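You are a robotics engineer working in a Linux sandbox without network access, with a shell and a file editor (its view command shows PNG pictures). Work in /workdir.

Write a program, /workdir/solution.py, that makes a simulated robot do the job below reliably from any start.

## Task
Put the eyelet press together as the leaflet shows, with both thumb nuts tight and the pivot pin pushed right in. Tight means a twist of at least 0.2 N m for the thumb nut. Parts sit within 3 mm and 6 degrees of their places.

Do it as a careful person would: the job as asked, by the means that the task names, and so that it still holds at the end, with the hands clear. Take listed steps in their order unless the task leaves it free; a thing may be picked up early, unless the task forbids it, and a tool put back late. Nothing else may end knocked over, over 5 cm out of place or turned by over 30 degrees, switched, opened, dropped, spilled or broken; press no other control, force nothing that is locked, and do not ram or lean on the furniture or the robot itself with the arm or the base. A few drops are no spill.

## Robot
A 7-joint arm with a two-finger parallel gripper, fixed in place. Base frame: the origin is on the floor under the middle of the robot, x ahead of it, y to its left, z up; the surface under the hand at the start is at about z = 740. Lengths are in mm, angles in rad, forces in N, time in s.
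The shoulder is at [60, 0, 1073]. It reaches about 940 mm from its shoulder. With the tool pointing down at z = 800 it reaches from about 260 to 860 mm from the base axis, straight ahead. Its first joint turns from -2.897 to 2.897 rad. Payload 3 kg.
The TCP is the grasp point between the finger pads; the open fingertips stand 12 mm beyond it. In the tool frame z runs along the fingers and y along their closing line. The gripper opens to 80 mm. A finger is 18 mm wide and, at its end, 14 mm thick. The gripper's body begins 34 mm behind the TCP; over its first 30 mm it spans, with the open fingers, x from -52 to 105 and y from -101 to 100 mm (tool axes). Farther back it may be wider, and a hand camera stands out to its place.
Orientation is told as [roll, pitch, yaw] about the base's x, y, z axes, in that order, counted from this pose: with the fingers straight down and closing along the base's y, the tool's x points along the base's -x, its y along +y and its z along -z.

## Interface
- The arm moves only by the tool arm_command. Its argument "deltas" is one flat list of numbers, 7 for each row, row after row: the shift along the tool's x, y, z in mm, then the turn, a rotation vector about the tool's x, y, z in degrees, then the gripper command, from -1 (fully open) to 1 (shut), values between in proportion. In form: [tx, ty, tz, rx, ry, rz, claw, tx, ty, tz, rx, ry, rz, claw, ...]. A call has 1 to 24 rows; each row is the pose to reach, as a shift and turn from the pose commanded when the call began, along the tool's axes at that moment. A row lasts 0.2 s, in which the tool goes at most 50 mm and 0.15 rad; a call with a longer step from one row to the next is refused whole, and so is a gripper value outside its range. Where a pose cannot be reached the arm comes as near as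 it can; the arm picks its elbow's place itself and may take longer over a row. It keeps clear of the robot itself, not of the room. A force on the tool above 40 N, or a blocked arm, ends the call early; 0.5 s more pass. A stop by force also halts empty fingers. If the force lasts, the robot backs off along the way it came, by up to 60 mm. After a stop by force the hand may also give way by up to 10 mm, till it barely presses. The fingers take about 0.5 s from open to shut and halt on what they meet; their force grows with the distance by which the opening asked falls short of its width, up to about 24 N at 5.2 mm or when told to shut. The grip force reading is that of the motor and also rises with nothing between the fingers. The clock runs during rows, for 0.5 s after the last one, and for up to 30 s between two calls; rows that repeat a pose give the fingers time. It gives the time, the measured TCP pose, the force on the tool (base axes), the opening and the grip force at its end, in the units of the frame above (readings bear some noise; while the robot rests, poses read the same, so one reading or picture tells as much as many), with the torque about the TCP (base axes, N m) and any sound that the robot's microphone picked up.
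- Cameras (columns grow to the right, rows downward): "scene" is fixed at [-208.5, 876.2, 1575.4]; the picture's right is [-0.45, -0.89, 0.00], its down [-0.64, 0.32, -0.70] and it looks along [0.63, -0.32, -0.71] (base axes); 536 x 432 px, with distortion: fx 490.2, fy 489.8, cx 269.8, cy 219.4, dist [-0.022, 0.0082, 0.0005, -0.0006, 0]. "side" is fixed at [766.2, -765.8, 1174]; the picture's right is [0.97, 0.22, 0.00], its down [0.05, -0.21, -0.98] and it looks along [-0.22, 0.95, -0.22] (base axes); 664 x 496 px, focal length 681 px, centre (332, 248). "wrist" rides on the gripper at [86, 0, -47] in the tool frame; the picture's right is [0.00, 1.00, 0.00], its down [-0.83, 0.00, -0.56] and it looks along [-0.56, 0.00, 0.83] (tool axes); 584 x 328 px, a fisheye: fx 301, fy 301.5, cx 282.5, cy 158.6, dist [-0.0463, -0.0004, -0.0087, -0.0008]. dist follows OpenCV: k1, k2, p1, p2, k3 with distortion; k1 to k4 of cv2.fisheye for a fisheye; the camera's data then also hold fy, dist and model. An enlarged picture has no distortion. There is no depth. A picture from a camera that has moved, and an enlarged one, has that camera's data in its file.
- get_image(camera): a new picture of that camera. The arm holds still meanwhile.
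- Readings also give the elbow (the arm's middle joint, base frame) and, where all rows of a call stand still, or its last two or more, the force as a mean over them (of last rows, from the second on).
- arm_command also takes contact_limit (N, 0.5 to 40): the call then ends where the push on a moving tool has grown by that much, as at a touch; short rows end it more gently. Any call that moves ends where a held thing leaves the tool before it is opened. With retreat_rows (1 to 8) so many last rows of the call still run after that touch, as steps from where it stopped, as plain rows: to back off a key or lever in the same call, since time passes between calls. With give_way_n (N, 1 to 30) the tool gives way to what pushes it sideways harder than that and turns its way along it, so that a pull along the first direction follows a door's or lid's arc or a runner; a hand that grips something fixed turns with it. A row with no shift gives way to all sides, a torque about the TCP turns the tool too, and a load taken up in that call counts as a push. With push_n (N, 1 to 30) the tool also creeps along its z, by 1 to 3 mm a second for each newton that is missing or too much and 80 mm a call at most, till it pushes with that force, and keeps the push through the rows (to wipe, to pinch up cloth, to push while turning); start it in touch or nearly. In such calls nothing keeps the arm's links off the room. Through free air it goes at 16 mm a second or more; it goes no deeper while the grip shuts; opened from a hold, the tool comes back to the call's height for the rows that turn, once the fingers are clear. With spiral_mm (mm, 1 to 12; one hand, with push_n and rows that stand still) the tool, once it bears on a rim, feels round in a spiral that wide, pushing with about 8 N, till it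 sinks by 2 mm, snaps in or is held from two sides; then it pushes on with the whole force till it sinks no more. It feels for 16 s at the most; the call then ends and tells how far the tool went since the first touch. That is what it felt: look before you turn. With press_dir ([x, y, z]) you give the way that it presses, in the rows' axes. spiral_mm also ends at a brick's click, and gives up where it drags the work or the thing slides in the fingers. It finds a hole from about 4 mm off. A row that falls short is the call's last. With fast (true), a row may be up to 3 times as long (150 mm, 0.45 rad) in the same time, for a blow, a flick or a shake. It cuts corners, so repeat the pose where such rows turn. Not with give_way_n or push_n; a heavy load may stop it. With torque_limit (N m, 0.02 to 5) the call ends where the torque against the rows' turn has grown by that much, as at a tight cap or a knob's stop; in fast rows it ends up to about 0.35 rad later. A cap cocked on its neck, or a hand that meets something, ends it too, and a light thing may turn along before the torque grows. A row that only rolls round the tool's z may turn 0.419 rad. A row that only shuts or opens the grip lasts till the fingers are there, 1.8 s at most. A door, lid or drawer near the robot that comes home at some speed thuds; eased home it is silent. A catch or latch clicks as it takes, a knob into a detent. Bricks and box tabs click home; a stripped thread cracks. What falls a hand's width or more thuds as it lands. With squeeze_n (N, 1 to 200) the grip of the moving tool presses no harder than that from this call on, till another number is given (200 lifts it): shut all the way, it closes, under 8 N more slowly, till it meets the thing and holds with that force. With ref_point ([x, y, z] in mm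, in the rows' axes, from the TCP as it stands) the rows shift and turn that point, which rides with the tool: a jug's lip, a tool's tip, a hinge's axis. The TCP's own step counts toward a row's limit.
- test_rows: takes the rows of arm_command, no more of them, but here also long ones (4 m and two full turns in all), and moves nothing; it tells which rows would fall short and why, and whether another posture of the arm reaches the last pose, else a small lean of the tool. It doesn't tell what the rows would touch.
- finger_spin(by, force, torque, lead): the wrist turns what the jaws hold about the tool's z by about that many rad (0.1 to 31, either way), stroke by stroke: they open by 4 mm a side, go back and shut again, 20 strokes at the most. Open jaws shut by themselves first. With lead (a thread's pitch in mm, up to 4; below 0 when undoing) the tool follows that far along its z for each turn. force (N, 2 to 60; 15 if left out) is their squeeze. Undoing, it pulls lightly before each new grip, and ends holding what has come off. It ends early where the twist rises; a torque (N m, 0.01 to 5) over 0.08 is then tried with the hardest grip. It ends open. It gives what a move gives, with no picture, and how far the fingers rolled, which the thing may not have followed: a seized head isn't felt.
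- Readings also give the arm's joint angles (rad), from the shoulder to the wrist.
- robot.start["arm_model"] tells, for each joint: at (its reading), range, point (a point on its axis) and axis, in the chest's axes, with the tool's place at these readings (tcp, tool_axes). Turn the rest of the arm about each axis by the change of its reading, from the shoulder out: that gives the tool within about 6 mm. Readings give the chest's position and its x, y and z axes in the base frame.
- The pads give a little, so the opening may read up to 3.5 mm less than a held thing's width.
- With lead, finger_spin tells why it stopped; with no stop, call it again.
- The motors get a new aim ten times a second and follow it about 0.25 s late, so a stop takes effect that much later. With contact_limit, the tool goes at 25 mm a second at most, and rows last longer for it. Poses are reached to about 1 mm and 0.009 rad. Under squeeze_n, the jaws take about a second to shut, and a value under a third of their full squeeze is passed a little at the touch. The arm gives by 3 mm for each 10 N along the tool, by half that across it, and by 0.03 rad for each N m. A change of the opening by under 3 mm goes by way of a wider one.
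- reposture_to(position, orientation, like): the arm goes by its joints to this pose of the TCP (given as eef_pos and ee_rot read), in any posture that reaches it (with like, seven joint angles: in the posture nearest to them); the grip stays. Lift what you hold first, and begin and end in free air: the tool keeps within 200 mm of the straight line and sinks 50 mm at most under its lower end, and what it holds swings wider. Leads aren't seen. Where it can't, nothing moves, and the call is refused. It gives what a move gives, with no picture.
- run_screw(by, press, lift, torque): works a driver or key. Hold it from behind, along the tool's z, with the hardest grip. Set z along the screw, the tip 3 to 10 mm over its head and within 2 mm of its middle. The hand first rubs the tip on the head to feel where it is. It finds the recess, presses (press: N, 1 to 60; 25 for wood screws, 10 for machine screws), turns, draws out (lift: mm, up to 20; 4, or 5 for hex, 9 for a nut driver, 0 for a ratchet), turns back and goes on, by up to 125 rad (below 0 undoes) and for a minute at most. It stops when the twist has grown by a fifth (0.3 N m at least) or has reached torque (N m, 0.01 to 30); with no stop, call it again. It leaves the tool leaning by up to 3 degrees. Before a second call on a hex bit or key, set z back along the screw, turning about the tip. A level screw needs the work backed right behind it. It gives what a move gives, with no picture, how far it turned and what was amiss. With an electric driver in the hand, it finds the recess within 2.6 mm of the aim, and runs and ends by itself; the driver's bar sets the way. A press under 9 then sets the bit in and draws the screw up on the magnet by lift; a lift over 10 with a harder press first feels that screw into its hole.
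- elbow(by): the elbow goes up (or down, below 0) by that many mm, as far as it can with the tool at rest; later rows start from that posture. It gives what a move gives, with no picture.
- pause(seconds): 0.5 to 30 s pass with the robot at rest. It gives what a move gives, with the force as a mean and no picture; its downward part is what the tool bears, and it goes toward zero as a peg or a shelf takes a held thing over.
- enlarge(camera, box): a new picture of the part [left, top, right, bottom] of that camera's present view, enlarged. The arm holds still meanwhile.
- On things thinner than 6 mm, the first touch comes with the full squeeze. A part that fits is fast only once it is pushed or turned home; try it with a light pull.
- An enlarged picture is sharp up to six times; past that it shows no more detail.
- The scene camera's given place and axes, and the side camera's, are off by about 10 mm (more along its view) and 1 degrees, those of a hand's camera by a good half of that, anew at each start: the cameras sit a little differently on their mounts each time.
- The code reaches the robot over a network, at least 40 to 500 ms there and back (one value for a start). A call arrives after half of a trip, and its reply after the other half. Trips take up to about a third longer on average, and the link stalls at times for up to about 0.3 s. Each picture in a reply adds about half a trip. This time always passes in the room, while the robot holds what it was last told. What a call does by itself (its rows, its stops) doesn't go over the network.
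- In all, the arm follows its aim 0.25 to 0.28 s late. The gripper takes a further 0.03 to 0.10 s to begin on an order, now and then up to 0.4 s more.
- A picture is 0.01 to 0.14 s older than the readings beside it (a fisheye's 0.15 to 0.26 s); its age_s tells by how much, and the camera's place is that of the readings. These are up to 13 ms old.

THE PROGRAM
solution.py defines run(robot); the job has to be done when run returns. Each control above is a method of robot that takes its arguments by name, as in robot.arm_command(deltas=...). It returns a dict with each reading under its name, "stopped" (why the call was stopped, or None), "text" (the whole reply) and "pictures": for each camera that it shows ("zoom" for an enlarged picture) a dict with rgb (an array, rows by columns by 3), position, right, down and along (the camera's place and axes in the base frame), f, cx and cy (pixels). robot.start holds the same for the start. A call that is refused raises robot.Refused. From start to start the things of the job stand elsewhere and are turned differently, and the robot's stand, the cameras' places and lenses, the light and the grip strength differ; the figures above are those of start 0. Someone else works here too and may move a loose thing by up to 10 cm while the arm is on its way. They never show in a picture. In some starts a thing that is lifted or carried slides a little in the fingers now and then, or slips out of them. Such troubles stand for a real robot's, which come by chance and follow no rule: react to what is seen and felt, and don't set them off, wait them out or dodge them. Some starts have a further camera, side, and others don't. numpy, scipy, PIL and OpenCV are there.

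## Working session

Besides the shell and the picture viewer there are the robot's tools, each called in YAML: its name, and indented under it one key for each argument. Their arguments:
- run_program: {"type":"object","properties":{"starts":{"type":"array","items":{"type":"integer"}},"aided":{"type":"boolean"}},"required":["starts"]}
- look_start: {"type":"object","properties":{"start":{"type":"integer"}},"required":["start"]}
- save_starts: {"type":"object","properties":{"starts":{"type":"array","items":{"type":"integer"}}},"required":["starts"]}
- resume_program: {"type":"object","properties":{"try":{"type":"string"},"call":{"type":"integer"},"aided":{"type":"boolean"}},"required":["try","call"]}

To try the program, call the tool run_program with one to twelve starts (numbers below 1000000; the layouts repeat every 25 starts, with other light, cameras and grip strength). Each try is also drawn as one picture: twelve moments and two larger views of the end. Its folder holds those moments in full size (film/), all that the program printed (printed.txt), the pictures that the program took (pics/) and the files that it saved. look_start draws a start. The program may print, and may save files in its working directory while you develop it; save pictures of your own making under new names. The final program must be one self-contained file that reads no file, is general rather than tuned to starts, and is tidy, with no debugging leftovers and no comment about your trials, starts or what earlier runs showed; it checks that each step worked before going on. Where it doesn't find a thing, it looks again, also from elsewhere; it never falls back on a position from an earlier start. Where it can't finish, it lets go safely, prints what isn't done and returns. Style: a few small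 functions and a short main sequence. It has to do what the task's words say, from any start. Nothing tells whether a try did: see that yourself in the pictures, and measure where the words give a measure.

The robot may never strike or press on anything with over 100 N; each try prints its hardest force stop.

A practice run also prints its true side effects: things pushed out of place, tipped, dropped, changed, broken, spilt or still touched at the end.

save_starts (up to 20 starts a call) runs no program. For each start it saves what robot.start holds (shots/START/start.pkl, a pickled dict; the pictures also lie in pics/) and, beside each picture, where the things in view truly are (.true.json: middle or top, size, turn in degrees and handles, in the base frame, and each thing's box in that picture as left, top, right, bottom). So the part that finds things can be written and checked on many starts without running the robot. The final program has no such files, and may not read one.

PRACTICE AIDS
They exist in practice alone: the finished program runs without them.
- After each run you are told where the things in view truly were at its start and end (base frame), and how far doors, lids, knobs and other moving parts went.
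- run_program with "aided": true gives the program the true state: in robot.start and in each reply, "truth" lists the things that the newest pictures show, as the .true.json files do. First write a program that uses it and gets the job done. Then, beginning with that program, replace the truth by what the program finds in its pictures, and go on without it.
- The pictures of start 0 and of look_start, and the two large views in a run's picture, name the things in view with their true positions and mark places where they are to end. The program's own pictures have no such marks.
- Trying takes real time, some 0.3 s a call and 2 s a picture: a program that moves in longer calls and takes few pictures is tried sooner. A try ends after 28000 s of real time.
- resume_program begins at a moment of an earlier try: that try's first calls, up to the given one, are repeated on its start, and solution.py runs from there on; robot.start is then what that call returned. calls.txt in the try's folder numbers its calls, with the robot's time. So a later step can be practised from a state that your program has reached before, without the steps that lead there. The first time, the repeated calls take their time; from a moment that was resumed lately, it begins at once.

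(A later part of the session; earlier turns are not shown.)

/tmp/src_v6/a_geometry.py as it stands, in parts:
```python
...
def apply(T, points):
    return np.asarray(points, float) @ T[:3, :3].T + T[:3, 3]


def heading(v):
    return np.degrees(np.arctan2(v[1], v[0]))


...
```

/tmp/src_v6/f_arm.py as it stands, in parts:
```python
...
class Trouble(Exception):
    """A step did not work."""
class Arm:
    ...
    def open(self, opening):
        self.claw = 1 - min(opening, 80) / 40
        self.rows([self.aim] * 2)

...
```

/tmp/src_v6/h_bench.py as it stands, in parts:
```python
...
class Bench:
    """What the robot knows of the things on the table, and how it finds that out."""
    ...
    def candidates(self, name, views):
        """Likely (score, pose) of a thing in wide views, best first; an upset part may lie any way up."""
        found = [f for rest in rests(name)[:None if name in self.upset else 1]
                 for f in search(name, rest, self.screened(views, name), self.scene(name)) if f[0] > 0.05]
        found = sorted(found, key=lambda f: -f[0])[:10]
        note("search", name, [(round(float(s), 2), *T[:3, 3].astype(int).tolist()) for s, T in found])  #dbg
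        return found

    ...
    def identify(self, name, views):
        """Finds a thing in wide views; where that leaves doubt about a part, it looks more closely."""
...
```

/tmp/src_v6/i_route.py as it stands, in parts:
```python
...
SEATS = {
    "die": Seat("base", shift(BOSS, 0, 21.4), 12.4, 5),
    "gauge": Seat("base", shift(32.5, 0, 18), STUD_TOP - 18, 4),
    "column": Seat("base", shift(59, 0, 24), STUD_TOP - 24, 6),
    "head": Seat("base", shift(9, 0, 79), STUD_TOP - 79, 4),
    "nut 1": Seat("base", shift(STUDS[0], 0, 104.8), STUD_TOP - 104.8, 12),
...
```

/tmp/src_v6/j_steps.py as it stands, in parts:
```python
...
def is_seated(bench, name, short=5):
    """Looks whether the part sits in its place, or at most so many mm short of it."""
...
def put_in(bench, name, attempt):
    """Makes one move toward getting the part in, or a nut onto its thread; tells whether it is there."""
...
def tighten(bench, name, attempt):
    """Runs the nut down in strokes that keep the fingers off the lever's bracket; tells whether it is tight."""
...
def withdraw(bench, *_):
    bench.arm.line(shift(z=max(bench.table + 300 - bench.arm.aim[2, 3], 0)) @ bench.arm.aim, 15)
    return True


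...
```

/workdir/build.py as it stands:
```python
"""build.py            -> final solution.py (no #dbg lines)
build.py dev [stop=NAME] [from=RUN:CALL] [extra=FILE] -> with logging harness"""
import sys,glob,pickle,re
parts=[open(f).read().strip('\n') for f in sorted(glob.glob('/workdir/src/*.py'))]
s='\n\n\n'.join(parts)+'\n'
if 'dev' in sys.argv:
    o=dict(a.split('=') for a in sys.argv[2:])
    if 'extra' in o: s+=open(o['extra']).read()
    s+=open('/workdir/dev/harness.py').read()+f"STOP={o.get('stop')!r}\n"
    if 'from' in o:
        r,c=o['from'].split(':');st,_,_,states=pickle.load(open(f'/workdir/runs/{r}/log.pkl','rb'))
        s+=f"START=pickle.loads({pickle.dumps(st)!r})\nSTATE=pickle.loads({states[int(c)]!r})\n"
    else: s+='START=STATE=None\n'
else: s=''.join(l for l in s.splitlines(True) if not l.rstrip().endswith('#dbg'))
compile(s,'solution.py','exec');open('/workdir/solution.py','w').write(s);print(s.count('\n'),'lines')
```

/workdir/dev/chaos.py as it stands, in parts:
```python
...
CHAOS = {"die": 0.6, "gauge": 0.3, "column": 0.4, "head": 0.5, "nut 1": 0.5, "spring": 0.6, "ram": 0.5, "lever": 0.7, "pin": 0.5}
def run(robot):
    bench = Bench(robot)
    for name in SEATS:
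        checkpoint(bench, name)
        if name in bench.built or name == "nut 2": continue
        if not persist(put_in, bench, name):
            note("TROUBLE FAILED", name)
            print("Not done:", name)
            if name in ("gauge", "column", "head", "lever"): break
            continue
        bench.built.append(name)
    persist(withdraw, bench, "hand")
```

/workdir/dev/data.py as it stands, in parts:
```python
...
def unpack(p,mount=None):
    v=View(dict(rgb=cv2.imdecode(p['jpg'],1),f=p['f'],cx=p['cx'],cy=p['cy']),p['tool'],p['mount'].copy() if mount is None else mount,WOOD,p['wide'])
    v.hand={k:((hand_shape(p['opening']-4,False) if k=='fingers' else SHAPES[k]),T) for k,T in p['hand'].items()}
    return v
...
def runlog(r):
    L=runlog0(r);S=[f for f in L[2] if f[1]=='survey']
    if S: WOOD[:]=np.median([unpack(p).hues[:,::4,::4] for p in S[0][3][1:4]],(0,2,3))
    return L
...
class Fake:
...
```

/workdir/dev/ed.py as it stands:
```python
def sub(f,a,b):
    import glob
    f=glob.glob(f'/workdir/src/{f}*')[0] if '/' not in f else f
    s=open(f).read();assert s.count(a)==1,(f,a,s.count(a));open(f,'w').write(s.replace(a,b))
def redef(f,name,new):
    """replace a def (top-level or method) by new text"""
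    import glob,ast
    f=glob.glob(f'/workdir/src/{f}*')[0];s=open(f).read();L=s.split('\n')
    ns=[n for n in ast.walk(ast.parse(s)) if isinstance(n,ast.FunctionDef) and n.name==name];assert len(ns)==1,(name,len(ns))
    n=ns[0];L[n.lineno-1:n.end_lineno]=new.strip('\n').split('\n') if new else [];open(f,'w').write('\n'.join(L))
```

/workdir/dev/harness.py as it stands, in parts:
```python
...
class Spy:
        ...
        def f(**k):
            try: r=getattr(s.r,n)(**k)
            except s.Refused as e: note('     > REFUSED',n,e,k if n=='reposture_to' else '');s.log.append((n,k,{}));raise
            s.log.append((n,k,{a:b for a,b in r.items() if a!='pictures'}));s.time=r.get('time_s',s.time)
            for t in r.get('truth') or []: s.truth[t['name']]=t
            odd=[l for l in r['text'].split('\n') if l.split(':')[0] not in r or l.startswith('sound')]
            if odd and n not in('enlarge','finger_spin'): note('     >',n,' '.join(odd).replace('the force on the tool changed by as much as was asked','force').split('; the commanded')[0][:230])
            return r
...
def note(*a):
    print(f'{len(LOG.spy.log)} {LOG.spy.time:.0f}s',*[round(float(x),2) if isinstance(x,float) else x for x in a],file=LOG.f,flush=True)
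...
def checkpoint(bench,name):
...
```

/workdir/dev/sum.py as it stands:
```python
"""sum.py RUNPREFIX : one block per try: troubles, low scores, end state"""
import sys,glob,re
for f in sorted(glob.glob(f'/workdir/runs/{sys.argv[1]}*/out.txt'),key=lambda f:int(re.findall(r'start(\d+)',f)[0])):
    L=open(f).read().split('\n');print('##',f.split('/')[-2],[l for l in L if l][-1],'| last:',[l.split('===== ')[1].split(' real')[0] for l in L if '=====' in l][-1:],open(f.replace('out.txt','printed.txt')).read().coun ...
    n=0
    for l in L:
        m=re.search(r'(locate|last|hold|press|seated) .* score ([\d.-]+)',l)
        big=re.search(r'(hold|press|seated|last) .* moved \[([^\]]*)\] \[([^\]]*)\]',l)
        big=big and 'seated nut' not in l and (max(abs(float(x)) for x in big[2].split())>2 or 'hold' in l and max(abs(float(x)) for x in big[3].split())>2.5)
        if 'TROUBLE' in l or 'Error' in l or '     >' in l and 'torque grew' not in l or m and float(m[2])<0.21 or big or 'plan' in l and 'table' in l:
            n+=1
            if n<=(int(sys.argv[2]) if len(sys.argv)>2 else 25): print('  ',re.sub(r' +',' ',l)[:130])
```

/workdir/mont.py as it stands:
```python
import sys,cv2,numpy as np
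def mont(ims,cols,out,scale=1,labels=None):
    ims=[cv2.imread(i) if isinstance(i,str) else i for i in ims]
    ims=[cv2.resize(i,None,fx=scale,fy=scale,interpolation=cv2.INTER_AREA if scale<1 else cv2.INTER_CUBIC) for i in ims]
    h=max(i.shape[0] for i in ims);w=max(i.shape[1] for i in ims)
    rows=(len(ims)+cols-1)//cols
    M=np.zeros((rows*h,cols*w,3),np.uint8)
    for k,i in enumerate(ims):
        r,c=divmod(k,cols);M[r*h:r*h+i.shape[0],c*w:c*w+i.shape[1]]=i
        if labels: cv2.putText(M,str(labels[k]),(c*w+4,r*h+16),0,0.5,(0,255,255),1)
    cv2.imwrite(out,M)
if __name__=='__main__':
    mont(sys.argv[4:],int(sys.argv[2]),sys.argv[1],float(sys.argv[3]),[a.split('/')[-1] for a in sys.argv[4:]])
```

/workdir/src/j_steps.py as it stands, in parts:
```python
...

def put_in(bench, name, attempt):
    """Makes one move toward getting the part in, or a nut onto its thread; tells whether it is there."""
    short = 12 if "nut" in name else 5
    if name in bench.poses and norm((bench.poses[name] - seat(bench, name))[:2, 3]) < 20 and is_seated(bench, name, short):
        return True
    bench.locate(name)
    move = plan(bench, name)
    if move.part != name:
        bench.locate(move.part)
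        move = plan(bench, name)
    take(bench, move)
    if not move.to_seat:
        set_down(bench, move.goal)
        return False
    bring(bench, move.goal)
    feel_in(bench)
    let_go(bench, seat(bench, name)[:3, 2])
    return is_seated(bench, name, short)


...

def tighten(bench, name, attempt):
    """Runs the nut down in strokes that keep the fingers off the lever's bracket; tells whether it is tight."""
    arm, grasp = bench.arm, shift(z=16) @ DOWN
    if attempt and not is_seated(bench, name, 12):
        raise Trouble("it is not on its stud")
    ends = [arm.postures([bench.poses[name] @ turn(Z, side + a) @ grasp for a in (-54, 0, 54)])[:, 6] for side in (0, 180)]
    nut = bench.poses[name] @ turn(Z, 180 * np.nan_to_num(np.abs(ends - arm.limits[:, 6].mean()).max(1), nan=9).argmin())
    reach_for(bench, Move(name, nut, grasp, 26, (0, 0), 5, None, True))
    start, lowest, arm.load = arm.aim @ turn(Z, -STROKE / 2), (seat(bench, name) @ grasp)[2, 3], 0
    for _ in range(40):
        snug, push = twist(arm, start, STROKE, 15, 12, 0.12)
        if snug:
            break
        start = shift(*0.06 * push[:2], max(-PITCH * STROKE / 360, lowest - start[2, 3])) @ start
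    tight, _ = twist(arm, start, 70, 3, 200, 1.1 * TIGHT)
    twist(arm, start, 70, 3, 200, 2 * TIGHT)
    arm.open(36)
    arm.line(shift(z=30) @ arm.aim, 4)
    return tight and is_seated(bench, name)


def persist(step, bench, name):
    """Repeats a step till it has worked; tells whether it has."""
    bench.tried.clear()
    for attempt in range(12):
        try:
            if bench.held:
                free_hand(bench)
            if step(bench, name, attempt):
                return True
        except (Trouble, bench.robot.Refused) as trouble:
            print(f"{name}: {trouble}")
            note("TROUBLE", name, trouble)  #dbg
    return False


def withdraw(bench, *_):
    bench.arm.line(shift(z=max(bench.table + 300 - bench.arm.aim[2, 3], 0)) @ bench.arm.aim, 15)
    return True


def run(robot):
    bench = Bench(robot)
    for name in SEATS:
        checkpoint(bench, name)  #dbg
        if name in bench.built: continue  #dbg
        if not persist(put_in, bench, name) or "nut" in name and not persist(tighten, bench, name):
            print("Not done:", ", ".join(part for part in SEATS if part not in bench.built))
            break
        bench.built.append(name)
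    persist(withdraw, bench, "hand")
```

```bash
cd /workdir && export OMP_NUM_THREADS=1 && cat > dev/t29.py <<'EOF'
exec(open('/workdir/dev/data.py').read())
import json
runs=sorted(glob.glob('/workdir/runs/01[89]_*/log.pkl')+glob.glob('/workdir/runs/020_*/log.pkl'))[int(sys.argv[1])::2]
for r in runs:
    r=r.split('/')[-2]
    st,log,fits,states=runlog(r);f=[f for f in fits if f[1]=='survey'][0]
    st['pictures']['wrist']['rgb']=np.zeros((328,584,3),np.uint8)
    b=Bench(Fake(st));vs=[unpack(p,b.mount) for p in f[3][:5]]
    t0=time.time()
    b.identify('base',vs)
    c=b.candidates('leaflet',vs)
    tr=[t for t in st['truth'] if 'leaf' in t['name']]
    old=f[7].get('leaflet')
    if c: print(r,round(c[0][0],2),'new',c[0][1][:3,3].round(),round(heading(c[0][1][:3,0])),'old',None if old is None else (old[:3,3].round(),round(heading(old[:3,0]))),'true',[(apply(inv(c[0][1]),t['centre']).round(),t.get('yaw_deg',t.get('yaw'))) for t in tr],round(time.time()-t0),flush=True)
    else: print(r,'NONE')
EOF
(timeout 550 python dev/t29.py 0 > /tmp/a.txt 2>&1 & timeout 550 python dev/t29.py 1 > /tmp/b.txt 2>&1; wait); cat /tmp/a.txt /tmp/b.txt | sed 's/array//g; s/  */ /g'
```

```text
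018_start27 0.2 new [815. 386. 740.] -90 old (([814., 387., 742.]), -90) true [] 5
018_start30 0.19 new [349. 894. 740.] -45 old (([348., 892., 741.]), -45) true [] 5
018_start33 0.21 new [820. 397. 740.] -90 old (([819., 399., 741.]), -90) true [] 5
018_start41 0.21 new [446. 861. 740.] -43 old (([450., 866., 742.]), -44) true [] 5
018_start44 0.15 new [813. 234. 740.] -90 old (([812., 234., 742.]), -90) true [] 5
018_start46 0.16 new [497. 826. 740.] -43 old (([503., 829., 742.]), -42) true [] 4
019_start25 0.3 new [373. 869. 740.] -45 old (([374., 877., 742.]), -45) true [] 5
019_start34 0.24 new [822. 275. 740.] -91 old (([821., 274., 742.]), -90) true [] 5
019_start36 0.18 new [815. 478. 740.] -90 old (([808., 478., 742.]), -91) true [] 5
019_start43 0.17 new [453. 790. 740.] -46 old (([454., 790., 742.]), -44) true [] 4
019_start49 0.19 new [ 775. -376. 740.] -132 old (([ 772., -375., 742.]), -135) true [] 5
019_start63 0.2 new [377. 853. 740.] -43 old (([376., 852., 742.]), -43) true [] 5
020_start53 0.24 new [826. 378. 740.] -90 old (([824., 378., 742.]), -90) true [] 5
020_start55 0.25 new [343. 900. 740.] -44 old (([335., 890., 742.]), -46) true [] 4
020_start59 0.25 new [830. 271. 740.] -93 old (([827., 270., 742.]), -93) true [] 5
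020_start61 0.16 new [811. 477. 740.] -90 old (([817., 481., 740.]), -90) true [] 4
020_start64 0.21 new [425. 823. 740.] -45 old (([423., 821., 742.]), -46) true [] 4
020_start68 0.22 new [452. 779. 740.] -46 old (([448., 780., 742.]), -44) true [] 5
018_start29 0.2 new [820. 311. 740.] -89 old (([822., 320., 742.]), -91) true [] 5
018_start31 0.2 new [367. 855. 740.] -44 old (([365., 854., 742.]), -46) true [] 4
018_start38 0.19 new [386. 859. 740.] -45 old (([394., 860., 742.]), -43) true [] 5
018_start42 0.16 new [452. 844. 740.] -45 old (([446., 834., 742.]), -46) true [] 5
018_start45 0.15 new [508. 811. 740.] -48 old (([509., 811., 742.]), -46) true [] 5
018_start47 0.18 new [385. 849. 740.] -43 old (([385., 853., 742.]), -45) true [] 5
019_start26 0.18 new [447. 839. 740.] -46 old (([444., 829., 742.]), -45) true [] 5
019_start35 0.24 new [825. 254. 740.] -91 old (([822., 253., 742.]), -91) true [] 5
019_start40 0.19 new [456. 783. 740.] -47 old (([455., 782., 741.]), -47) true [] 5
019_start48 0.23 new [818. 285. 740.] -89 old (([819., 285., 742.]), -89) true [] 5
019_start52 0.22 new [826. 384. 740.] -90 old (([833., 387., 742.]), -90) true [] 4
019_start66 0.14 new [459. 853. 740.] -43 old (([465., 862., 742.]), -44) true [] 5
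020_start54 0.18 new [832. 316. 740.] -91 old (([831., 316., 742.]), -91) true [] 5
020_start57 0.21 new [822. 433. 740.] -90 old (([828., 436., 742.]), -91) true [] 5
020_start60 0.28 new [832. 254. 740.] -91 old (([832., 257., 741.]), -91) true [] 5
020_start62 0.2 new [831. 387. 740.] -92 old (([830., 387., 741.]), -92) true [] 5
020_start65 0.17 new [448. 777. 740.] -45 old (([450., 773., 742.]), -45) true [] 4
020_start73 0.27 new [828. 273. 740.] -90 old (([828., 272., 741.]), -90) true [] 5
```

```bash
cd /workdir && cat > /tmp/e.py <<'EOF'
exec(open('/workdir/dev/ed.py').read())
sub('j','def put_in(bench, name, attempt):','def put_in(bench, name):')
sub('j','def tighten(bench, name, attempt):','def tighten(bench, name):')
sub('j','''    if attempt and not is_seated(bench, name, 12):
        raise Trouble("it is not on its stud")
''','')
sub('j','''def persist(step, bench, name):''','''def mount(bench, name):
    return put_in(bench, name) and ("nut" not in name or tighten(bench, name))


def persist(step, bench, name):''')
sub('j','for attempt in range(12):','for _ in range(12):')
sub('j','if step(bench, name, attempt):','if step(bench, name):')
sub('j','def withdraw(bench, *_):','def withdraw(bench, _):')
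sub('j','''if not persist(put_in, bench, name) or "nut" in name and not persist(tighten, bench, name):''','''if not persist(assemble, bench, name):''')
sub('j','def mount(bench, name):','def assemble(bench, name):')
s=open('/workdir/dev/chaos.py').read()
s=s[:s.index('def run(robot)')]+'''def run(robot):
    bench = Bench(robot)
    for name in SEATS:
        checkpoint(bench, name)
        if name in bench.built: continue
        if not persist(assemble, bench, name):
            note("TROUBLE FAILED", name)
            print("Not done:", name)
            if name in ("gauge", "column", "head", "lever"): break
            continue
        bench.built.append(name)
    persist(withdraw, bench, "hand")
'''
open('/workdir/dev/chaos.py','w').write(s)
EOF
python /tmp/e.py && python build.py dev
```

```text
1641 lines
```

run_program:
  starts: [75,76,77,78,79,80,81,82,83,84,85,86]
  aided: true

```text
start 75: the program ran to its end; ended at 1471 s after 739 calls; force stops 0; side effects: none; picture: runs/021_start75/film.png
truly, at the start (base frame, mm): press base middle [486.0, 501.0, 801.0], turned -45.0 degrees; lower die middle [851.0, 345.0, 754.0], turned -43.0 degrees; edge gauge middle [339.0, 482.0, 765.0], turned 119.0 degrees; column block middle [197.0, 582.0, 767.0], turned 142.0 degrees; press head middle [347.0, 690.0, 780.0], turned -169.0 degrees; return spring middle [610.0, 552.0, 751.0], turned 115.0 degrees; press ram middle [496.0, 371.0, 750.0], turned 86.0 degrees; press lever middle [747.0, 367.0, 809.0], turned -45.0 degrees; pivot pin middle [697.0, 314.0, 752.0], turned -45.0 degrees; thumb nut middle [565.0, 361.0, 752.0], turned 126.0 degrees; thumb nut middle [622.0, 291.0, 752.0], turned -129.0 degrees; narrow cream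 tray middle [670.0, 338.0, 762.0], turned -45.0 degrees
truly, at the end (base frame, mm): press base middle [486.0, 500.0, 801.0], turned -45.0 degrees; lower die middle [440.0, 546.0, 775.0], turned 145.0 degrees; edge gauge middle [509.0, 477.0, 775.0], turned -46.0 degrees; column block middle [528.0, 458.0, 791.0], turned 135.0 degrees; press head middle [493.0, 493.0, 855.0], turned -46.0 degrees; return spring middle [440.0, 546.0, 856.0], turned 8.0 degrees; press ram middle [441.0, 546.0, 840.0], turned 13.0 degrees; press lever middle [462.0, 525.0, 929.0], turned -46.0 degrees; pivot pin middle [461.0, 517.0, 879.0], turned -46.0 degrees; thumb nut middle [509.0, 477.0, 853.0], turned 166.0 degrees; thumb nut middle [547.0, 438.0, 853.0], turned -174.0 degrees; wide cream tray middle [317.0, 692.0, 746.0], turned -45.0 degrees; narrow cream tray middle [671.0, 338.0, 762.0], turned -45.0 degrees; eyelet press leaflet middle [444.0, 932.0, 873.0], turned -46.0 degrees
nut 2: it is not in the fingers

start 76: the program ran to its end; ended at 1754 s after 829 calls; force stops 0; side effects: none; picture: runs/021_start76/film.png
truly, at the start (base frame, mm): press base middle [557.0, 501.0, 801.0], turned -45.0 degrees; lower die middle [800.0, 289.0, 758.0], turned 148.0 degrees; edge gauge middle [229.0, 622.0, 765.0], turned 26.0 degrees; column block middle [678.0, 587.0, 767.0], turned -34.0 degrees; press head middle [359.0, 732.0, 780.0], turned -65.0 degrees; return spring middle [714.0, 347.0, 755.0], turned 2.0 degrees; press ram middle [437.0, 475.0, 749.0], turned 89.0 degrees; press lever middle [818.0, 367.0, 809.0], turned -45.0 degrees; pivot pin middle [768.0, 314.0, 752.0], turned -45.0 degrees; thumb nut middle [552.0, 146.0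, 748.0], turned 126.0 degrees; thumb nut middle [731.0, 102.0, 748.0], turned 9.0 degrees; narrow cream tray middle [741.0, 338.0, 762.0], turned -45.0 degrees
truly, at the end (base frame, mm): press base middle [557.0, 501.0, 801.0], turned -45.0 degrees; lower die middle [511.0, 548.0, 775.0], turned 33.0 degrees; edge gauge middle [580.0, 478.0, 775.0], turned -45.0 degrees; column block middle [599.0, 459.0, 791.0], turned 135.0 degrees; press head middle [564.0, 494.0, 855.0], turned -45.0 degrees; return spring middle [511.0, 548.0, 856.0], turned 164.0 degrees; press ram middle [511.0, 547.0, 840.0], turned 51.0 degrees; press lever middle [532.0, 527.0, 929.0], turned -45.0 degrees; pivot pin middle [532.0, 518.0, 879.0], turned -45.0 degrees; thumb nut middle [579.0, 479.0, 853.0], turned -101.0 degrees; thumb nut middle [618.0, 440.0, 853.0], turned -122.0 degrees; wide cream tray middle [370.0, 710.0, 746.0], turned -42.0 degrees; narrow cream tray middle [741.0, 338.0, 762.0], turned -45.0 degrees; eyelet press leaflet middle [521.0, 918.0, 873.0], turned -45.0 degrees
column: it did not come square between the fingers
column: it did not come square between the fingers
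column: it did not come square between the fingers
column: it did not come square between the fingers

start 77: the program ran to its end; ended at 1395 s after 708 calls; force stops 0; side effects: none; picture: runs/021_start77/film.png
truly, at the start (base frame, mm): press base middle [802.0, 16.0, 801.0], turned -167.0 degrees; lower die middle [652.0, -83.0, 758.0], turned 95.0 degrees; edge gauge middle [583.0, 408.0, 769.0], turned -120.0 degrees; column block middle [760.0, 374.0, 771.0], turned 65.0 degrees; press head middle [669.0, 359.0, 780.0], turned -97.0 degrees; return spring middle [847.0, -166.0, 751.0], turned -149.0 degrees; press ram middle [567.0, 128.0, 749.0], turned 67.0 degrees; press lever middle [738.0, -219.0, 809.0], turned -90.0 degrees; pivot pin middle [665.0, -221.0, 752.0], turned -90.0 degrees; thumb nut middle [530.0, -162.0, 748.0], turned -56.0 degrees; thumb nut middle [588.0, -340.0, 748.0], turned 22.0 degrees; narrow cream tray middle [663.0, -185.0, 762.0], turned -90.0 degrees
truly, at the end (base frame, mm): press base middle [801.0, 16.0, 801.0], turned -167.0 degrees; lower die middle [865.0, 30.0, 775.0], turned -102.0 degrees; edge gauge middle [769.0, 9.0, 775.0], turned -167.0 degrees; column block middle [743.0, 3.0, 791.0], turned 13.0 degrees; press head middle [792.0, 14.0, 855.0], turned -167.0 degrees; return spring middle [864.0, 30.0, 856.0], turned -85.0 degrees; press ram middle [865.0, 30.0, 840.0], turned 93.0 degrees; press lever middle [836.0, 23.0, 929.0], turned -168.0 degrees; pivot pin middle [829.0, 29.0, 879.0], turned -165.0 degrees; thumb nut middle [770.0, 9.0, 853.0], turned 54.0 degrees; thumb nut middle [716.0, -3.0, 853.0], turned -168.0 degrees; eyelet press leaflet middle [918.0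, 380.0, 873.0], turned -90.0 degrees; narrow cream tray middle [663.0, -185.0, 762.0], turned -90.0 degrees; wide cream tray middle [669.0, 359.0, 746.0], turned -97.0 degrees

start 78: the program ran to its end; ended at 1396 s after 663 calls; force stops 0; side effects: none; picture: runs/021_start78/film.png
truly, at the start (base frame, mm): press base middle [594.0, 50.0, 801.0], turned 97.0 degrees; lower die middle [531.0, -222.0, 754.0], turned -25.0 degrees; edge gauge middle [504.0, 373.0, 765.0], turned 10.0 degrees; column block middle [824.0, 35.0, 767.0], turned 14.0 degrees; press head middle [662.0, 323.0, 780.0], turned -91.0 degrees; return spring middle [611.0, -274.0, 755.0], turned 18.0 degrees; press ram middle [678.0, -9.0, 749.0], turned 133.0 degrees; press lever middle [741.0, -227.0, 809.0], turned -91.0 degrees; pivot pin middle [668.0, -228.0, 752.0], turned -91.0 degrees; thumb nut middle [613.0, -203.0, 752.0], turned 93.0 degrees; thumb nut middle [502.0, -346.0, 748.0], turned 103.0 degrees; wide cream tray middle [662.0, 323.0, 746.0], turned -91.0 degrees
truly, at the end (base frame, mm): press base middle [593.0, 51.0, 801.0], turned 97.0 degrees; lower die middle [601.0, -14.0, 775.0], turned -97.0 degrees; edge gauge middle [589.0, 82.0, 775.0], turned 97.0 degrees; column block middle [586.0, 109.0, 791.0], turned 97.0 degrees; press head middle [592.0, 60.0, 855.0], turned 97.0 degrees; return spring middle [601.0, -13.0, 856.0], turned 36.0 degrees; press ram middle [601.0, -14.0, 840.0], turned 177.0 degrees; press lever middle [597.0, 15.0, 929.0], turned 96.0 degrees; pivot pin middle [603.0, 22.0, 879.0], turned 96.0 degrees; thumb nut middle [590.0, 82.0, 853.0], turned 58.0 degrees; thumb nut middle [583.0, 136.0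, 853.0], turned 78.0 degrees; narrow cream tray middle [667.0, -193.0, 762.0], turned -91.0 degrees; wide cream tray middle [662.0, 323.0, 746.0], turned -91.0 degrees

start 79: the program ran to its end; ended at 1371 s after 646 calls; force stops 0; side effects: none; picture: runs/021_start79/film.png
truly, at the start (base frame, mm): press base middle [648.0, 10.0, 801.0], turned -90.0 degrees; lower die middle [509.0, -317.0, 754.0], turned -147.0 degrees; edge gauge middle [529.0, 186.0, 767.0], turned -147.0 degrees; column block middle [517.0, 7.0, 767.0], turned -78.0 degrees; press head middle [650.0, 280.0, 780.0], turned -80.0 degrees; return spring middle [763.0, 85.0, 751.0], turned -7.0 degrees; press ram middle [655.0, -391.0, 749.0], turned 54.0 degrees; press lever middle [738.0, -269.0, 809.0], turned -90.0 degrees; pivot pin middle [665.0, -271.0, 752.0], turned -90.0 degrees; thumb nut middle [634.0, -208.0, 752.0], turned -8.0 degrees; thumb nut middle [469.0, -367.0, 748.0], turned -56.0 degrees; narrow cream tray middle [663.0, -235.0, 762.0], turned -90.0 degrees
truly, at the end (base frame, mm): press base middle [648.0, 10.0, 801.0], turned -90.0 degrees; lower die middle [648.0, 76.0, 775.0], turned 109.0 degrees; edge gauge middle [649.0, -22.0, 775.0], turned -90.0 degrees; column block middle [648.0, -49.0, 791.0], turned 90.0 degrees; press head middle [648.0, 1.0, 855.0], turned -90.0 degrees; return spring middle [648.0, 76.0, 856.0], turned 36.0 degrees; press ram middle [648.0, 75.0, 840.0], turned 9.0 degrees; press lever middle [648.0, 46.0, 929.0], turned -90.0 degrees; pivot pin middle [642.0, 40.0, 879.0], turned -90.0 degrees; thumb nut middle [648.0, -76.0, 853.0], turned -76.0 degrees; thumb nut middle [648.0, -21.0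, 853.0], turned 62.0 degrees; wide cream tray middle [650.0, 280.0, 746.0], turned -80.0 degrees; narrow cream tray middle [663.0, -235.0, 762.0], turned -90.0 degrees; eyelet press leaflet middle [925.0, 313.0, 873.0], turned -90.0 degrees

start 80: the program ran to its end; ended at 1441 s after 716 calls; force stops 0; side effects: none; picture: runs/021_start80/film.png
truly, at the start (base frame, mm): press base middle [561.0, 576.0, 801.0], turned -150.0 degrees; lower die middle [720.0, 328.0, 758.0], turned -105.0 degrees; edge gauge middle [218.0, 603.0, 766.0], turned 150.0 degrees; column block middle [331.0, 775.0, 771.0], turned -65.0 degrees; press head middle [267.0, 753.0, 780.0], turned -51.0 degrees; return spring middle [437.0, 422.0, 751.0], turned -76.0 degrees; press ram middle [465.0, 322.0, 749.0], turned -66.0 degrees; press lever middle [712.0, 402.0, 809.0], turned -45.0 degrees; pivot pin middle [662.0, 350.0, 752.0], turned -45.0 degrees; thumb nut middle [540.0, 245.0, 748.0], turned 157.0 degrees; thumb nut middle [655.0, 293.0, 752.0], turned -43.0 degrees; narrow cream tray middle [635.0, 373.0, 762.0], turned -45.0 degrees
truly, at the end (base frame, mm): press base middle [561.0, 576.0, 801.0], turned -150.0 degrees; lower die middle [617.0, 608.0, 775.0], turned 176.0 degrees; edge gauge middle [532.0, 559.0, 775.0], turned -150.0 degrees; column block middle [510.0, 546.0, 791.0], turned 30.0 degrees; press head middle [553.0, 571.0, 855.0], turned -150.0 degrees; return spring middle [618.0, 608.0, 856.0], turned 78.0 degrees; press ram middle [617.0, 608.0, 840.0], turned 111.0 degrees; press lever middle [592.0, 593.0, 929.0], turned -150.0 degrees; pivot pin middle [584.0, 596.0, 879.0], turned -147.0 degrees; thumb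 nut middle [533.0, 560.0, 853.0], turned 179.0 degrees; thumb nut middle [486.0, 532.0, 853.0], turned 173.0 degrees; narrow cream tray middle [635.0, 374.0, 762.0], turned -45.0 degrees; eyelet press leaflet middle [415.0, 953.0, 873.0], turned -45.0 degrees
gauge: it is not in the fingers

start 81: the program ran to its end; ended at 1777 s after 864 calls; force stops 0; side effects: none; picture: runs/021_start81/film.png
truly, at the start (base frame, mm): press base middle [472.0, 452.0, 801.0], turned -129.0 degrees; lower die middle [399.0, 547.0, 754.0], turned -90.0 degrees; edge gauge middle [193.0, 593.0, 765.0], turned 62.0 degrees; column block middle [566.0, 660.0, 767.0], turned 28.0 degrees; press head middle [290.0, 719.0, 780.0], turned -42.0 degrees; return spring middle [587.0, 203.0, 751.0], turned -161.0 degrees; press ram middle [876.0, 273.0, 749.0], turned -52.0 degrees; press lever middle [748.0, 367.0, 809.0], turned -45.0 degrees; pivot pin middle [697.0, 314.0, 752.0], turned -45.0 degrees; thumb nut middle [493.0, 276.0, 748.0], turned 46.0 degrees; thumb nut middle [609.0, 272.0, 752.0], turned -8.0 degrees; wide cream tray middle [290.0, 719.0, 746.0], turned -42.0 degrees
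truly, at the end (base frame, mm): press base middle [473.0, 451.0, 801.0], turned -129.0 degrees; lower die middle [514.0, 502.0, 775.0], turned 57.0 degrees; edge gauge middle [453.0, 426.0, 775.0], turned -129.0 degrees; column block middle [436.0, 405.0, 791.0], turned -129.0 degrees; press head middle [467.0, 444.0, 855.0], turned -129.0 degrees; return spring middle [513.0, 502.0, 856.0], turned -143.0 degrees; press ram middle [513.0, 502.0, 840.0], turned -47.0 degrees; press lever middle [495.0, 479.0, 929.0], turned -129.0 degrees; pivot pin middle [487.0, 479.0, 879.0], turned -130.0 degrees; thumb nut middle [453.0, 427.0, 853.0], turned 96.0 degrees; thumb nut middle [419.0, 384.0, 853.0], turned -43.0 degrees; narrow cream tray middle [670.0, 338.0, 762.0], turned -45.0 degrees; wide cream tray middle [287.0, 722.0, 746.0], turned -42.0 degrees
column: it is not in the fingers
column: it is not in the fingers
column: it is not in the fingers
ram: it is out of reach

start 82: the program ran to its end; ended at 1302 s after 665 calls; force stops 0; side effects: none; picture: runs/021_start82/film.png
truly, at the start (base frame, mm): press base middle [608.0, 108.0, 801.0], turned 71.0 degrees; lower die middle [655.0, -53.0, 758.0], turned 80.0 degrees; edge gauge middle [528.0, 463.0, 766.0], turned 122.0 degrees; column block middle [748.0, 192.0, 767.0], turned 68.0 degrees; press head middle [713.0, 369.0, 780.0], turned -111.0 degrees; return spring middle [746.0, -13.0, 751.0], turned 130.0 degrees; press ram middle [679.0, -258.0, 754.0], turned -150.0 degrees; press lever middle [738.0, -170.0, 809.0], turned -90.0 degrees; pivot pin middle [665.0, -171.0, 752.0], turned -90.0 degrees; thumb nut middle [506.0, -100.0, 748.0], turned -123.0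 degrees; thumb nut middle [617.0, -212.0, 752.0], turned -114.0 degrees
truly, at the end (base frame, mm): press base middle [607.0, 108.0, 801.0], turned 71.0 degrees; lower die middle [586.0, 46.0, 775.0], turned 50.0 degrees; edge gauge middle [618.0, 138.0, 775.0], turned 71.0 degrees; column block middle [627.0, 164.0, 791.0], turned 71.0 degrees; press head middle [610.0, 117.0, 855.0], turned 70.0 degrees; return spring middle [586.0, 46.0, 856.0], turned 104.0 degrees; press ram middle [585.0, 47.0, 840.0], turned 116.0 degrees; press lever middle [595.0, 74.0, 929.0], turned 70.0 degrees; pivot pin middle [603.0, 77.0, 879.0], turned 70.0 degrees; thumb nut middle [618.0, 138.0, 853.0], turned -40.0 degrees; thumb nut middle [636.0, 190.0, 853.0], turned 60.0 degrees; narrow cream tray middle [663.0, -136.0, 762.0], turned -90.0 degrees; wide cream tray middle [663.0, 365.0, 746.0], turned -90.0 degrees

start 83: the program ran to its end; ended at 1448 s after 703 calls; force stops 0; side effects: none; picture: runs/021_start83/film.png
truly, at the start (base frame, mm): press base middle [591.0, 110.0, 801.0], turned -168.0 degrees; lower die middle [528.0, -218.0, 754.0], turned -87.0 degrees; edge gauge middle [741.0, 315.0, 765.0], turned 68.0 degrees; column block middle [510.0, 322.0, 767.0], turned 91.0 degrees; press head middle [663.0, 315.0, 780.0], turned -90.0 degrees; return spring middle [631.0, -42.0, 751.0], turned 55.0 degrees; press ram middle [919.0, 28.0, 749.0], turned 154.0 degrees; press lever middle [738.0, -219.0, 809.0], turned -90.0 degrees; pivot pin middle [665.0, -221.0, 752.0], turned -90.0 degrees; thumb nut middle [584.0, -226.0, 752.0], turned 153.0 degrees; thumb nut middle [638.0, -348.0, 748.0], turned -139.0 degrees
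truly, at the end (base frame, mm): press base middle [590.0, 110.0, 801.0], turned -169.0 degrees; lower die middle [654.0, 123.0, 775.0], turned -9.0 degrees; edge gauge middle [558.0, 104.0, 775.0], turned -169.0 degrees; column block middle [532.0, 98.0, 791.0], turned 11.0 degrees; press head middle [581.0, 108.0, 855.0], turned -169.0 degrees; return spring middle [654.0, 122.0, 856.0], turned 119.0 degrees; press ram middle [654.0, 122.0, 840.0], turned -47.0 degrees; press lever middle [625.0, 116.0, 929.0], turned -169.0 degrees; pivot pin middle [618.0, 121.0, 879.0], turned -169.0 degrees; thumb nut middle [559.0, 104.0, 853.0], turned -67.0 degrees; thumb nut middle [505.0, 93.0, 853.0], turned -172.0 degrees; wide cream tray middle [663.0, 315.0, 746.0], turned -90.0 degrees; eyelet press leaflet middle [920.0, 395.0, 873.0], turned -90.0 degrees; narrow cream tray middle [663.0, -185.0, 762.0], turned -90.0 degrees

start 84: the program ran to its end; ended at 1382 s after 705 calls; force stops 0; side effects: none; picture: runs/021_start84/film.png
truly, at the start (base frame, mm): press base middle [663.0, -34.0, 801.0], turned -173.0 degrees; lower die middle [790.0, -319.0, 754.0], turned -150.0 degrees; edge gauge middle [532.0, 138.0, 766.0], turned 73.0 degrees; column block middle [747.0, 168.0, 771.0], turned -114.0 degrees; press head middle [663.0, 165.0, 780.0], turned -90.0 degrees; return spring middle [512.0, -168.0, 751.0], turned 101.0 degrees; press ram middle [651.0, -316.0, 753.0], turned 90.0 degrees; press lever middle [738.0, -369.0, 809.0], turned -90.0 degrees; pivot pin middle [665.0, -371.0, 752.0], turned -90.0 degrees; thumb nut middle [529.0, -294.0, 748.0], turned 148.0 degrees; thumb nut middle [600.0, -331.0, 752.0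], turned -78.0 degrees; wide cream tray middle [663.0, 165.0, 746.0], turned -90.0 degrees
truly, at the end (base frame, mm): press base middle [663.0, -35.0, 801.0], turned -173.0 degrees; lower die middle [728.0, -27.0, 775.0], turned 83.0 degrees; edge gauge middle [630.0, -39.0, 775.0], turned -173.0 degrees; column block middle [604.0, -42.0, 791.0], turned -173.0 degrees; press head middle [653.0, -36.0, 855.0], turned -174.0 degrees; return spring middle [728.0, -27.0, 856.0], turned 152.0 degrees; press ram middle [728.0, -28.0, 840.0], turned -97.0 degrees; press lever middle [698.0, -31.0, 929.0], turned -174.0 degrees; pivot pin middle [692.0, -25.0, 879.0], turned -174.0 degrees; thumb nut middle [631.0, -38.0, 853.0], turned -158.0 degrees; thumb nut middle [577.0, -45.0, 853.0], turned -96.0 degrees; wide cream tray middle [663.0, 165.0, 746.0], turned -90.0 degrees; eyelet press leaflet middle [918.0, 267.0, 873.0], turned -91.0 degrees

start 85: the program ran to its end; ended at 1479 s after 666 calls; force stops 0; side effects: none; picture: runs/021_start85/film.png
truly, at the start (base frame, mm): press base middle [638.0, -96.0, 801.0], turned -84.0 degrees; lower die middle [588.0, -235.0, 758.0], turned -94.0 degrees; edge gauge middle [559.0, 287.0, 769.0], turned 78.0 degrees; column block middle [506.0, -22.0, 767.0], turned 165.0 degrees; press head middle [662.0, 213.0, 780.0], turned -96.0 degrees; return spring middle [588.0, -382.0, 755.0], turned 55.0 degrees; press ram middle [819.0, -169.0, 749.0], turned -101.0 degrees; press lever middle [738.0, -370.0, 809.0], turned -90.0 degrees; pivot pin middle [665.0, -371.0, 752.0], turned -90.0 degrees; thumb nut middle [505.0, -336.0, 748.0], turned -38.0 degrees; thumb nut middle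 [477.0, -445.0, 748.0], turned -7.0 degrees; wide cream tray middle [662.0, 213.0, 746.0], turned -96.0 degrees
truly, at the end (base frame, mm): press base middle [638.0, -96.0, 801.0], turned -85.0 degrees; lower die middle [631.0, -31.0, 775.0], turned 27.0 degrees; edge gauge middle [641.0, -128.0, 775.0], turned -85.0 degrees; column block middle [644.0, -155.0, 791.0], turned -85.0 degrees; press head middle [639.0, -105.0, 855.0], turned -85.0 degrees; return spring middle [632.0, -31.0, 856.0], turned -173.0 degrees; press ram middle [632.0, -32.0, 840.0], turned 37.0 degrees; press lever middle [634.0, -61.0, 929.0], turned -85.0 degrees; pivot pin middle [629.0, -67.0, 879.0], turned -85.0 degrees; thumb nut middle [641.0, -127.0, 853.0], turned -148.0 degrees; thumb nut middle [646.0, -182.0, 853.0], turned -22.0 degrees; narrow cream tray middle [663.0, -337.0, 762.0], turned -90.0 degrees; wide cream tray middle [662.0, 213.0, 746.0], turned -96.0 degrees

start 86: the program ran to its end; ended at 1388 s after 705 calls; force stops 0; side effects: none; picture: runs/021_start86/film.png
truly, at the start (base frame, mm): press base middle [562.0, 159.0, 801.0], turned -13.0 degrees; lower die middle [641.0, -235.0, 754.0], turned -39.0 degrees; edge gauge middle [591.0, 470.0, 769.0], turned 79.0 degrees; column block middle [754.0, 207.0, 767.0], turned 107.0 degrees; press head middle [730.0, 408.0, 780.0], turned 76.0 degrees; return spring middle [495.0, -23.0, 751.0], turned -90.0 degrees; press ram middle [782.0, -263.0, 749.0], turned 104.0 degrees; press lever middle [738.0, -120.0, 809.0], turned -90.0 degrees; pivot pin middle [665.0, -121.0, 752.0], turned -90.0 degrees; thumb nut middle [505.0, -160.0, 748.0], turned -23.0 degrees;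 thumb nut middle [565.0, -246.0, 748.0], turned 168.0 degrees; narrow cream tray middle [663.0, -85.0, 762.0], turned -90.0 degrees
truly, at the end (base frame, mm): press base middle [562.0, 159.0, 801.0], turned -13.0 degrees; lower die middle [499.0, 175.0, 775.0], turned -23.0 degrees; edge gauge middle [594.0, 151.0, 775.0], turned -14.0 degrees; column block middle [620.0, 145.0, 791.0], turned 166.0 degrees; press head middle [572.0, 157.0, 855.0], turned -14.0 degrees; return spring middle [500.0, 176.0, 856.0], turned 74.0 degrees; press ram middle [499.0, 175.0, 840.0], turned 99.0 degrees; press lever middle [528.0, 168.0, 929.0], turned -14.0 degrees; pivot pin middle [532.0, 161.0, 879.0], turned -16.0 degrees; thumb nut middle [593.0, 152.0, 853.0], turned -36.0 degrees; thumb nut middle [647.0, 139.0, 853.0], turned 142.0 degrees; narrow cream tray middle [663.0, -87.0, 762.0], turned -90.0 degrees; wide cream tray middle [673.0, 423.0, 746.0], turned -88.0 degrees
nut 1: it is no longer where it was
```

```bash
cd /workdir && python dev/sum.py 021 25
```

```text
## 021_start75 739 1470s end real 2194 | last: ['pin'] 
   54 117s plan lever table cost 2.06 0.13 0.08 slant (0, 0) 6.0 20.9 at [ 18.61 0. 116.65] z [ 0.17 0. -0.98] x [-0.98 0. -0.17]
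   61 150s plan lever table cost 2.06 0.1 0.08 slant (0, 0) 6.0 20.9 at [ 18.61 0. 116.65] z [ 0.17 0. -0.98] x [-0.98 0. -0.17]
   109 269s > REFUSED reposture_to it found no way there; nothing moved {'position': [442.00909375928984, 550.0628166506513, 959.7012
   212 465s [28] hold column score 0.51 moved [-0.47 -0.02 5.81] [ 0.03 -0.24 -0.14]
   250 550s > REFUSED reposture_to it found no way there; nothing moved {'position': [588.876451699382, 596.9504367358177, 988.587459
   426 880s TROUBLE nut 2 it is not in the fingers
## 021_start76 829 1754s end real 2550 | last: ['pin'] 
   153 300s plan column table cost 1.73 5.34 9.62 slant (-20, 0) 10.0 34 at [ 0. 0. 50.] z [ 0. 0. -1.] x [-1. 0. 0.]
   165 352s TROUBLE column it did not come square between the fingers
   173 364s plan column table cost 2.06 5.63 9.62 slant (20, 0) 10.0 34 at [ 0. 0. 52.] z [ 0. 0. -1.] x [ 1. -0. 0.]
   186 416s TROUBLE column it did not come square between the fingers
   194 430s plan column table cost 2.22 6.39 9.95 slant (-20, 0) 10.0 34 at [ 3.08 0. 55.46] z [-0.34 0. -0.94] x [ 0.94 -0. -0.34]
   205 483s TROUBLE column it did not come square between the fingers
   213 496s plan column table cost 1.78 7.74 9.95 slant (20, 0) 10.0 34 at [ 1.71 0. 51.7 ] z [-0.34 0. -0.94] x [-0.94 0. 0.34]
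   223 545s TROUBLE column it did not come square between the fingers
   231 556s plan column table cost 1.78 8.57 10.35 slant (-20, 0) 10.0 34 at [-2.5 0. 51.33] z [ 0.5 0. -0.87] x [-0.87 0. -0.5 ]
   668 1404s plan ram table cost 4.17 0.18 16.42 slant (0, 0) 6.0 12.0 at [ -5. 0. -16.] z [1. 0. 0.] x [ 0. 0. -1.]
## 021_start77 708 1395s end real 2006 | last: ['pin'] 
   537 1041s plan ram table cost 3.48 0.19 20.59 slant (0, 0) 6.0 26.0 at [-2.82 0. 8.03] z [ 0.94 0. -0.34] x [-0.34 0. -0.94]
## 021_start78 663 1396s end real 2082 | last: ['pin'] 
## 021_start79 646 1370s end real 1941 | last: ['pin'] 
## 021_start80 716 1441s end real 2085 | last: ['pin'] 
   66 144s [8] hold die score 0.39 moved [0.04 0.02 3.6 ] [-0.02 0.07 0.01]
   102 223s TROUBLE gauge it is not in the fingers
   555 1102s plan ram table cost 3.6 0.06 20.35 slant (0, 0) 6.0 26.0 at [-3. 0. 7.] z [1. 0. 0.] x [ 0. 0. -1.]
   575 1158s [60] hold ram score 0.32 moved [0.04 0.02 2.15] [ 0. -2.87 0.03]
## 021_start81 864 1777s end real 2616 | last: ['pin'] 
   152 332s TROUBLE column it is not in the fingers
   159 341s [20] locate column score 0.2 moved [-37.42 -6.87 -1.39] [ 0.19 0.47 -46.08]
   187 402s TROUBLE column it is not in the fingers
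   194 413s [24] locate column score 0.18 moved [-44.54 25.18 -12.1 ] [-115.34 47.03 126.23]
   209 443s plan column table cost 5.7 0.01 41.4 slant (0, 0) 6.0 55 at [-34. 11. 27.5] z [-0. -1. 0.] x [ 1. -0. 0.]
   219 495s TROUBLE column it is not in the fingers
   227 505s plan column table cost 5.84 3.0 27.21 slant (0, 0) 6.0 55 at [36.5 12.33 27.5 ] z [-0.5 -0.87 0. ] x [-0.87 0.5 -0. ]
   657 1331s plan ram table cost 4.2 1.61 18.68 slant (0, 0) 6.0 26.0 at [ 4.7 0. 11.71] z [-0.94 0. -0.34] x [-0.34 0. 0.94]
   714 1467s TROUBLE ram it is out of reach
   721 1487s [78] hold ram score 0.44 moved [-1.28 0.05 2.76] [-0.06 0.02 0.07]
## 021_start82 665 1302s end real 2009 | last: ['pin'] 
   205 422s [29] hold head score 0.22 moved [-2.2 -0.02 2.15] [ 0.03 -4.69 0. ]
   552 1075s [56] press head score 0.41 moved [-2.03 -0.02 -0.01] [0. 0. 0.11]
## 021_start83 703 1448s end real 2160 | last: ['pin'] 
   511 1034s [50] hold spring score 0.24 moved [-2.76 0.05 9.54] [-0.14 -3.12 -0.03]
   539 1078s plan ram table cost 6.2 4.3 13.9 slant (0, 0) 6.0 26.0 at [12.22 0. 8.55] z [-0.94 0. 0.34] x [0.34 0. 0.94]
   560 1148s [57] hold ram score 0.35 moved [-0.43 0.05 1.3 ] [ 0.02 3.11 -0.07]
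## 021_start84 705 1382s end real 2037 | last: ['pin'] 
   545 1039s plan ram table cost 3.86 0.61 18.9 slant (0, 0) 6.0 26.0 at [-4.92 0. 6.13] z [0.98 0. 0.17] x [ 0.17 0. -0.98]
## 021_start85 666 1479s end real 2067 | last: ['pin'] 
   110 262s [14] hold gauge score 0.18 moved [-0.14 -0.04 -0.31] [-0.04 -0.01 0.05]
   114 268s [16] hold gauge score 0.2 moved [ 0.03 -0.06 -0.07] [-0.01 -0. 0.05]
   547 1208s > REFUSED reposture_to it found no way there; nothing moved {'position': [622.7562745170353, -22.984127010051587, 1019.7
## 021_start86 705 1388s end real 2024 | last: ['pin'] 
   240 484s [34] last nut 1 score 0.01 moved [ 1.09 0.08 -0. ] [ 0. -0. -0.05]
   240 484s TROUBLE nut 1 it is no longer where it was
   248 500s [35] locate nut 1 score 0.0 moved [-0.57 0.45 -0.01] [0. 0. 0.06]
```

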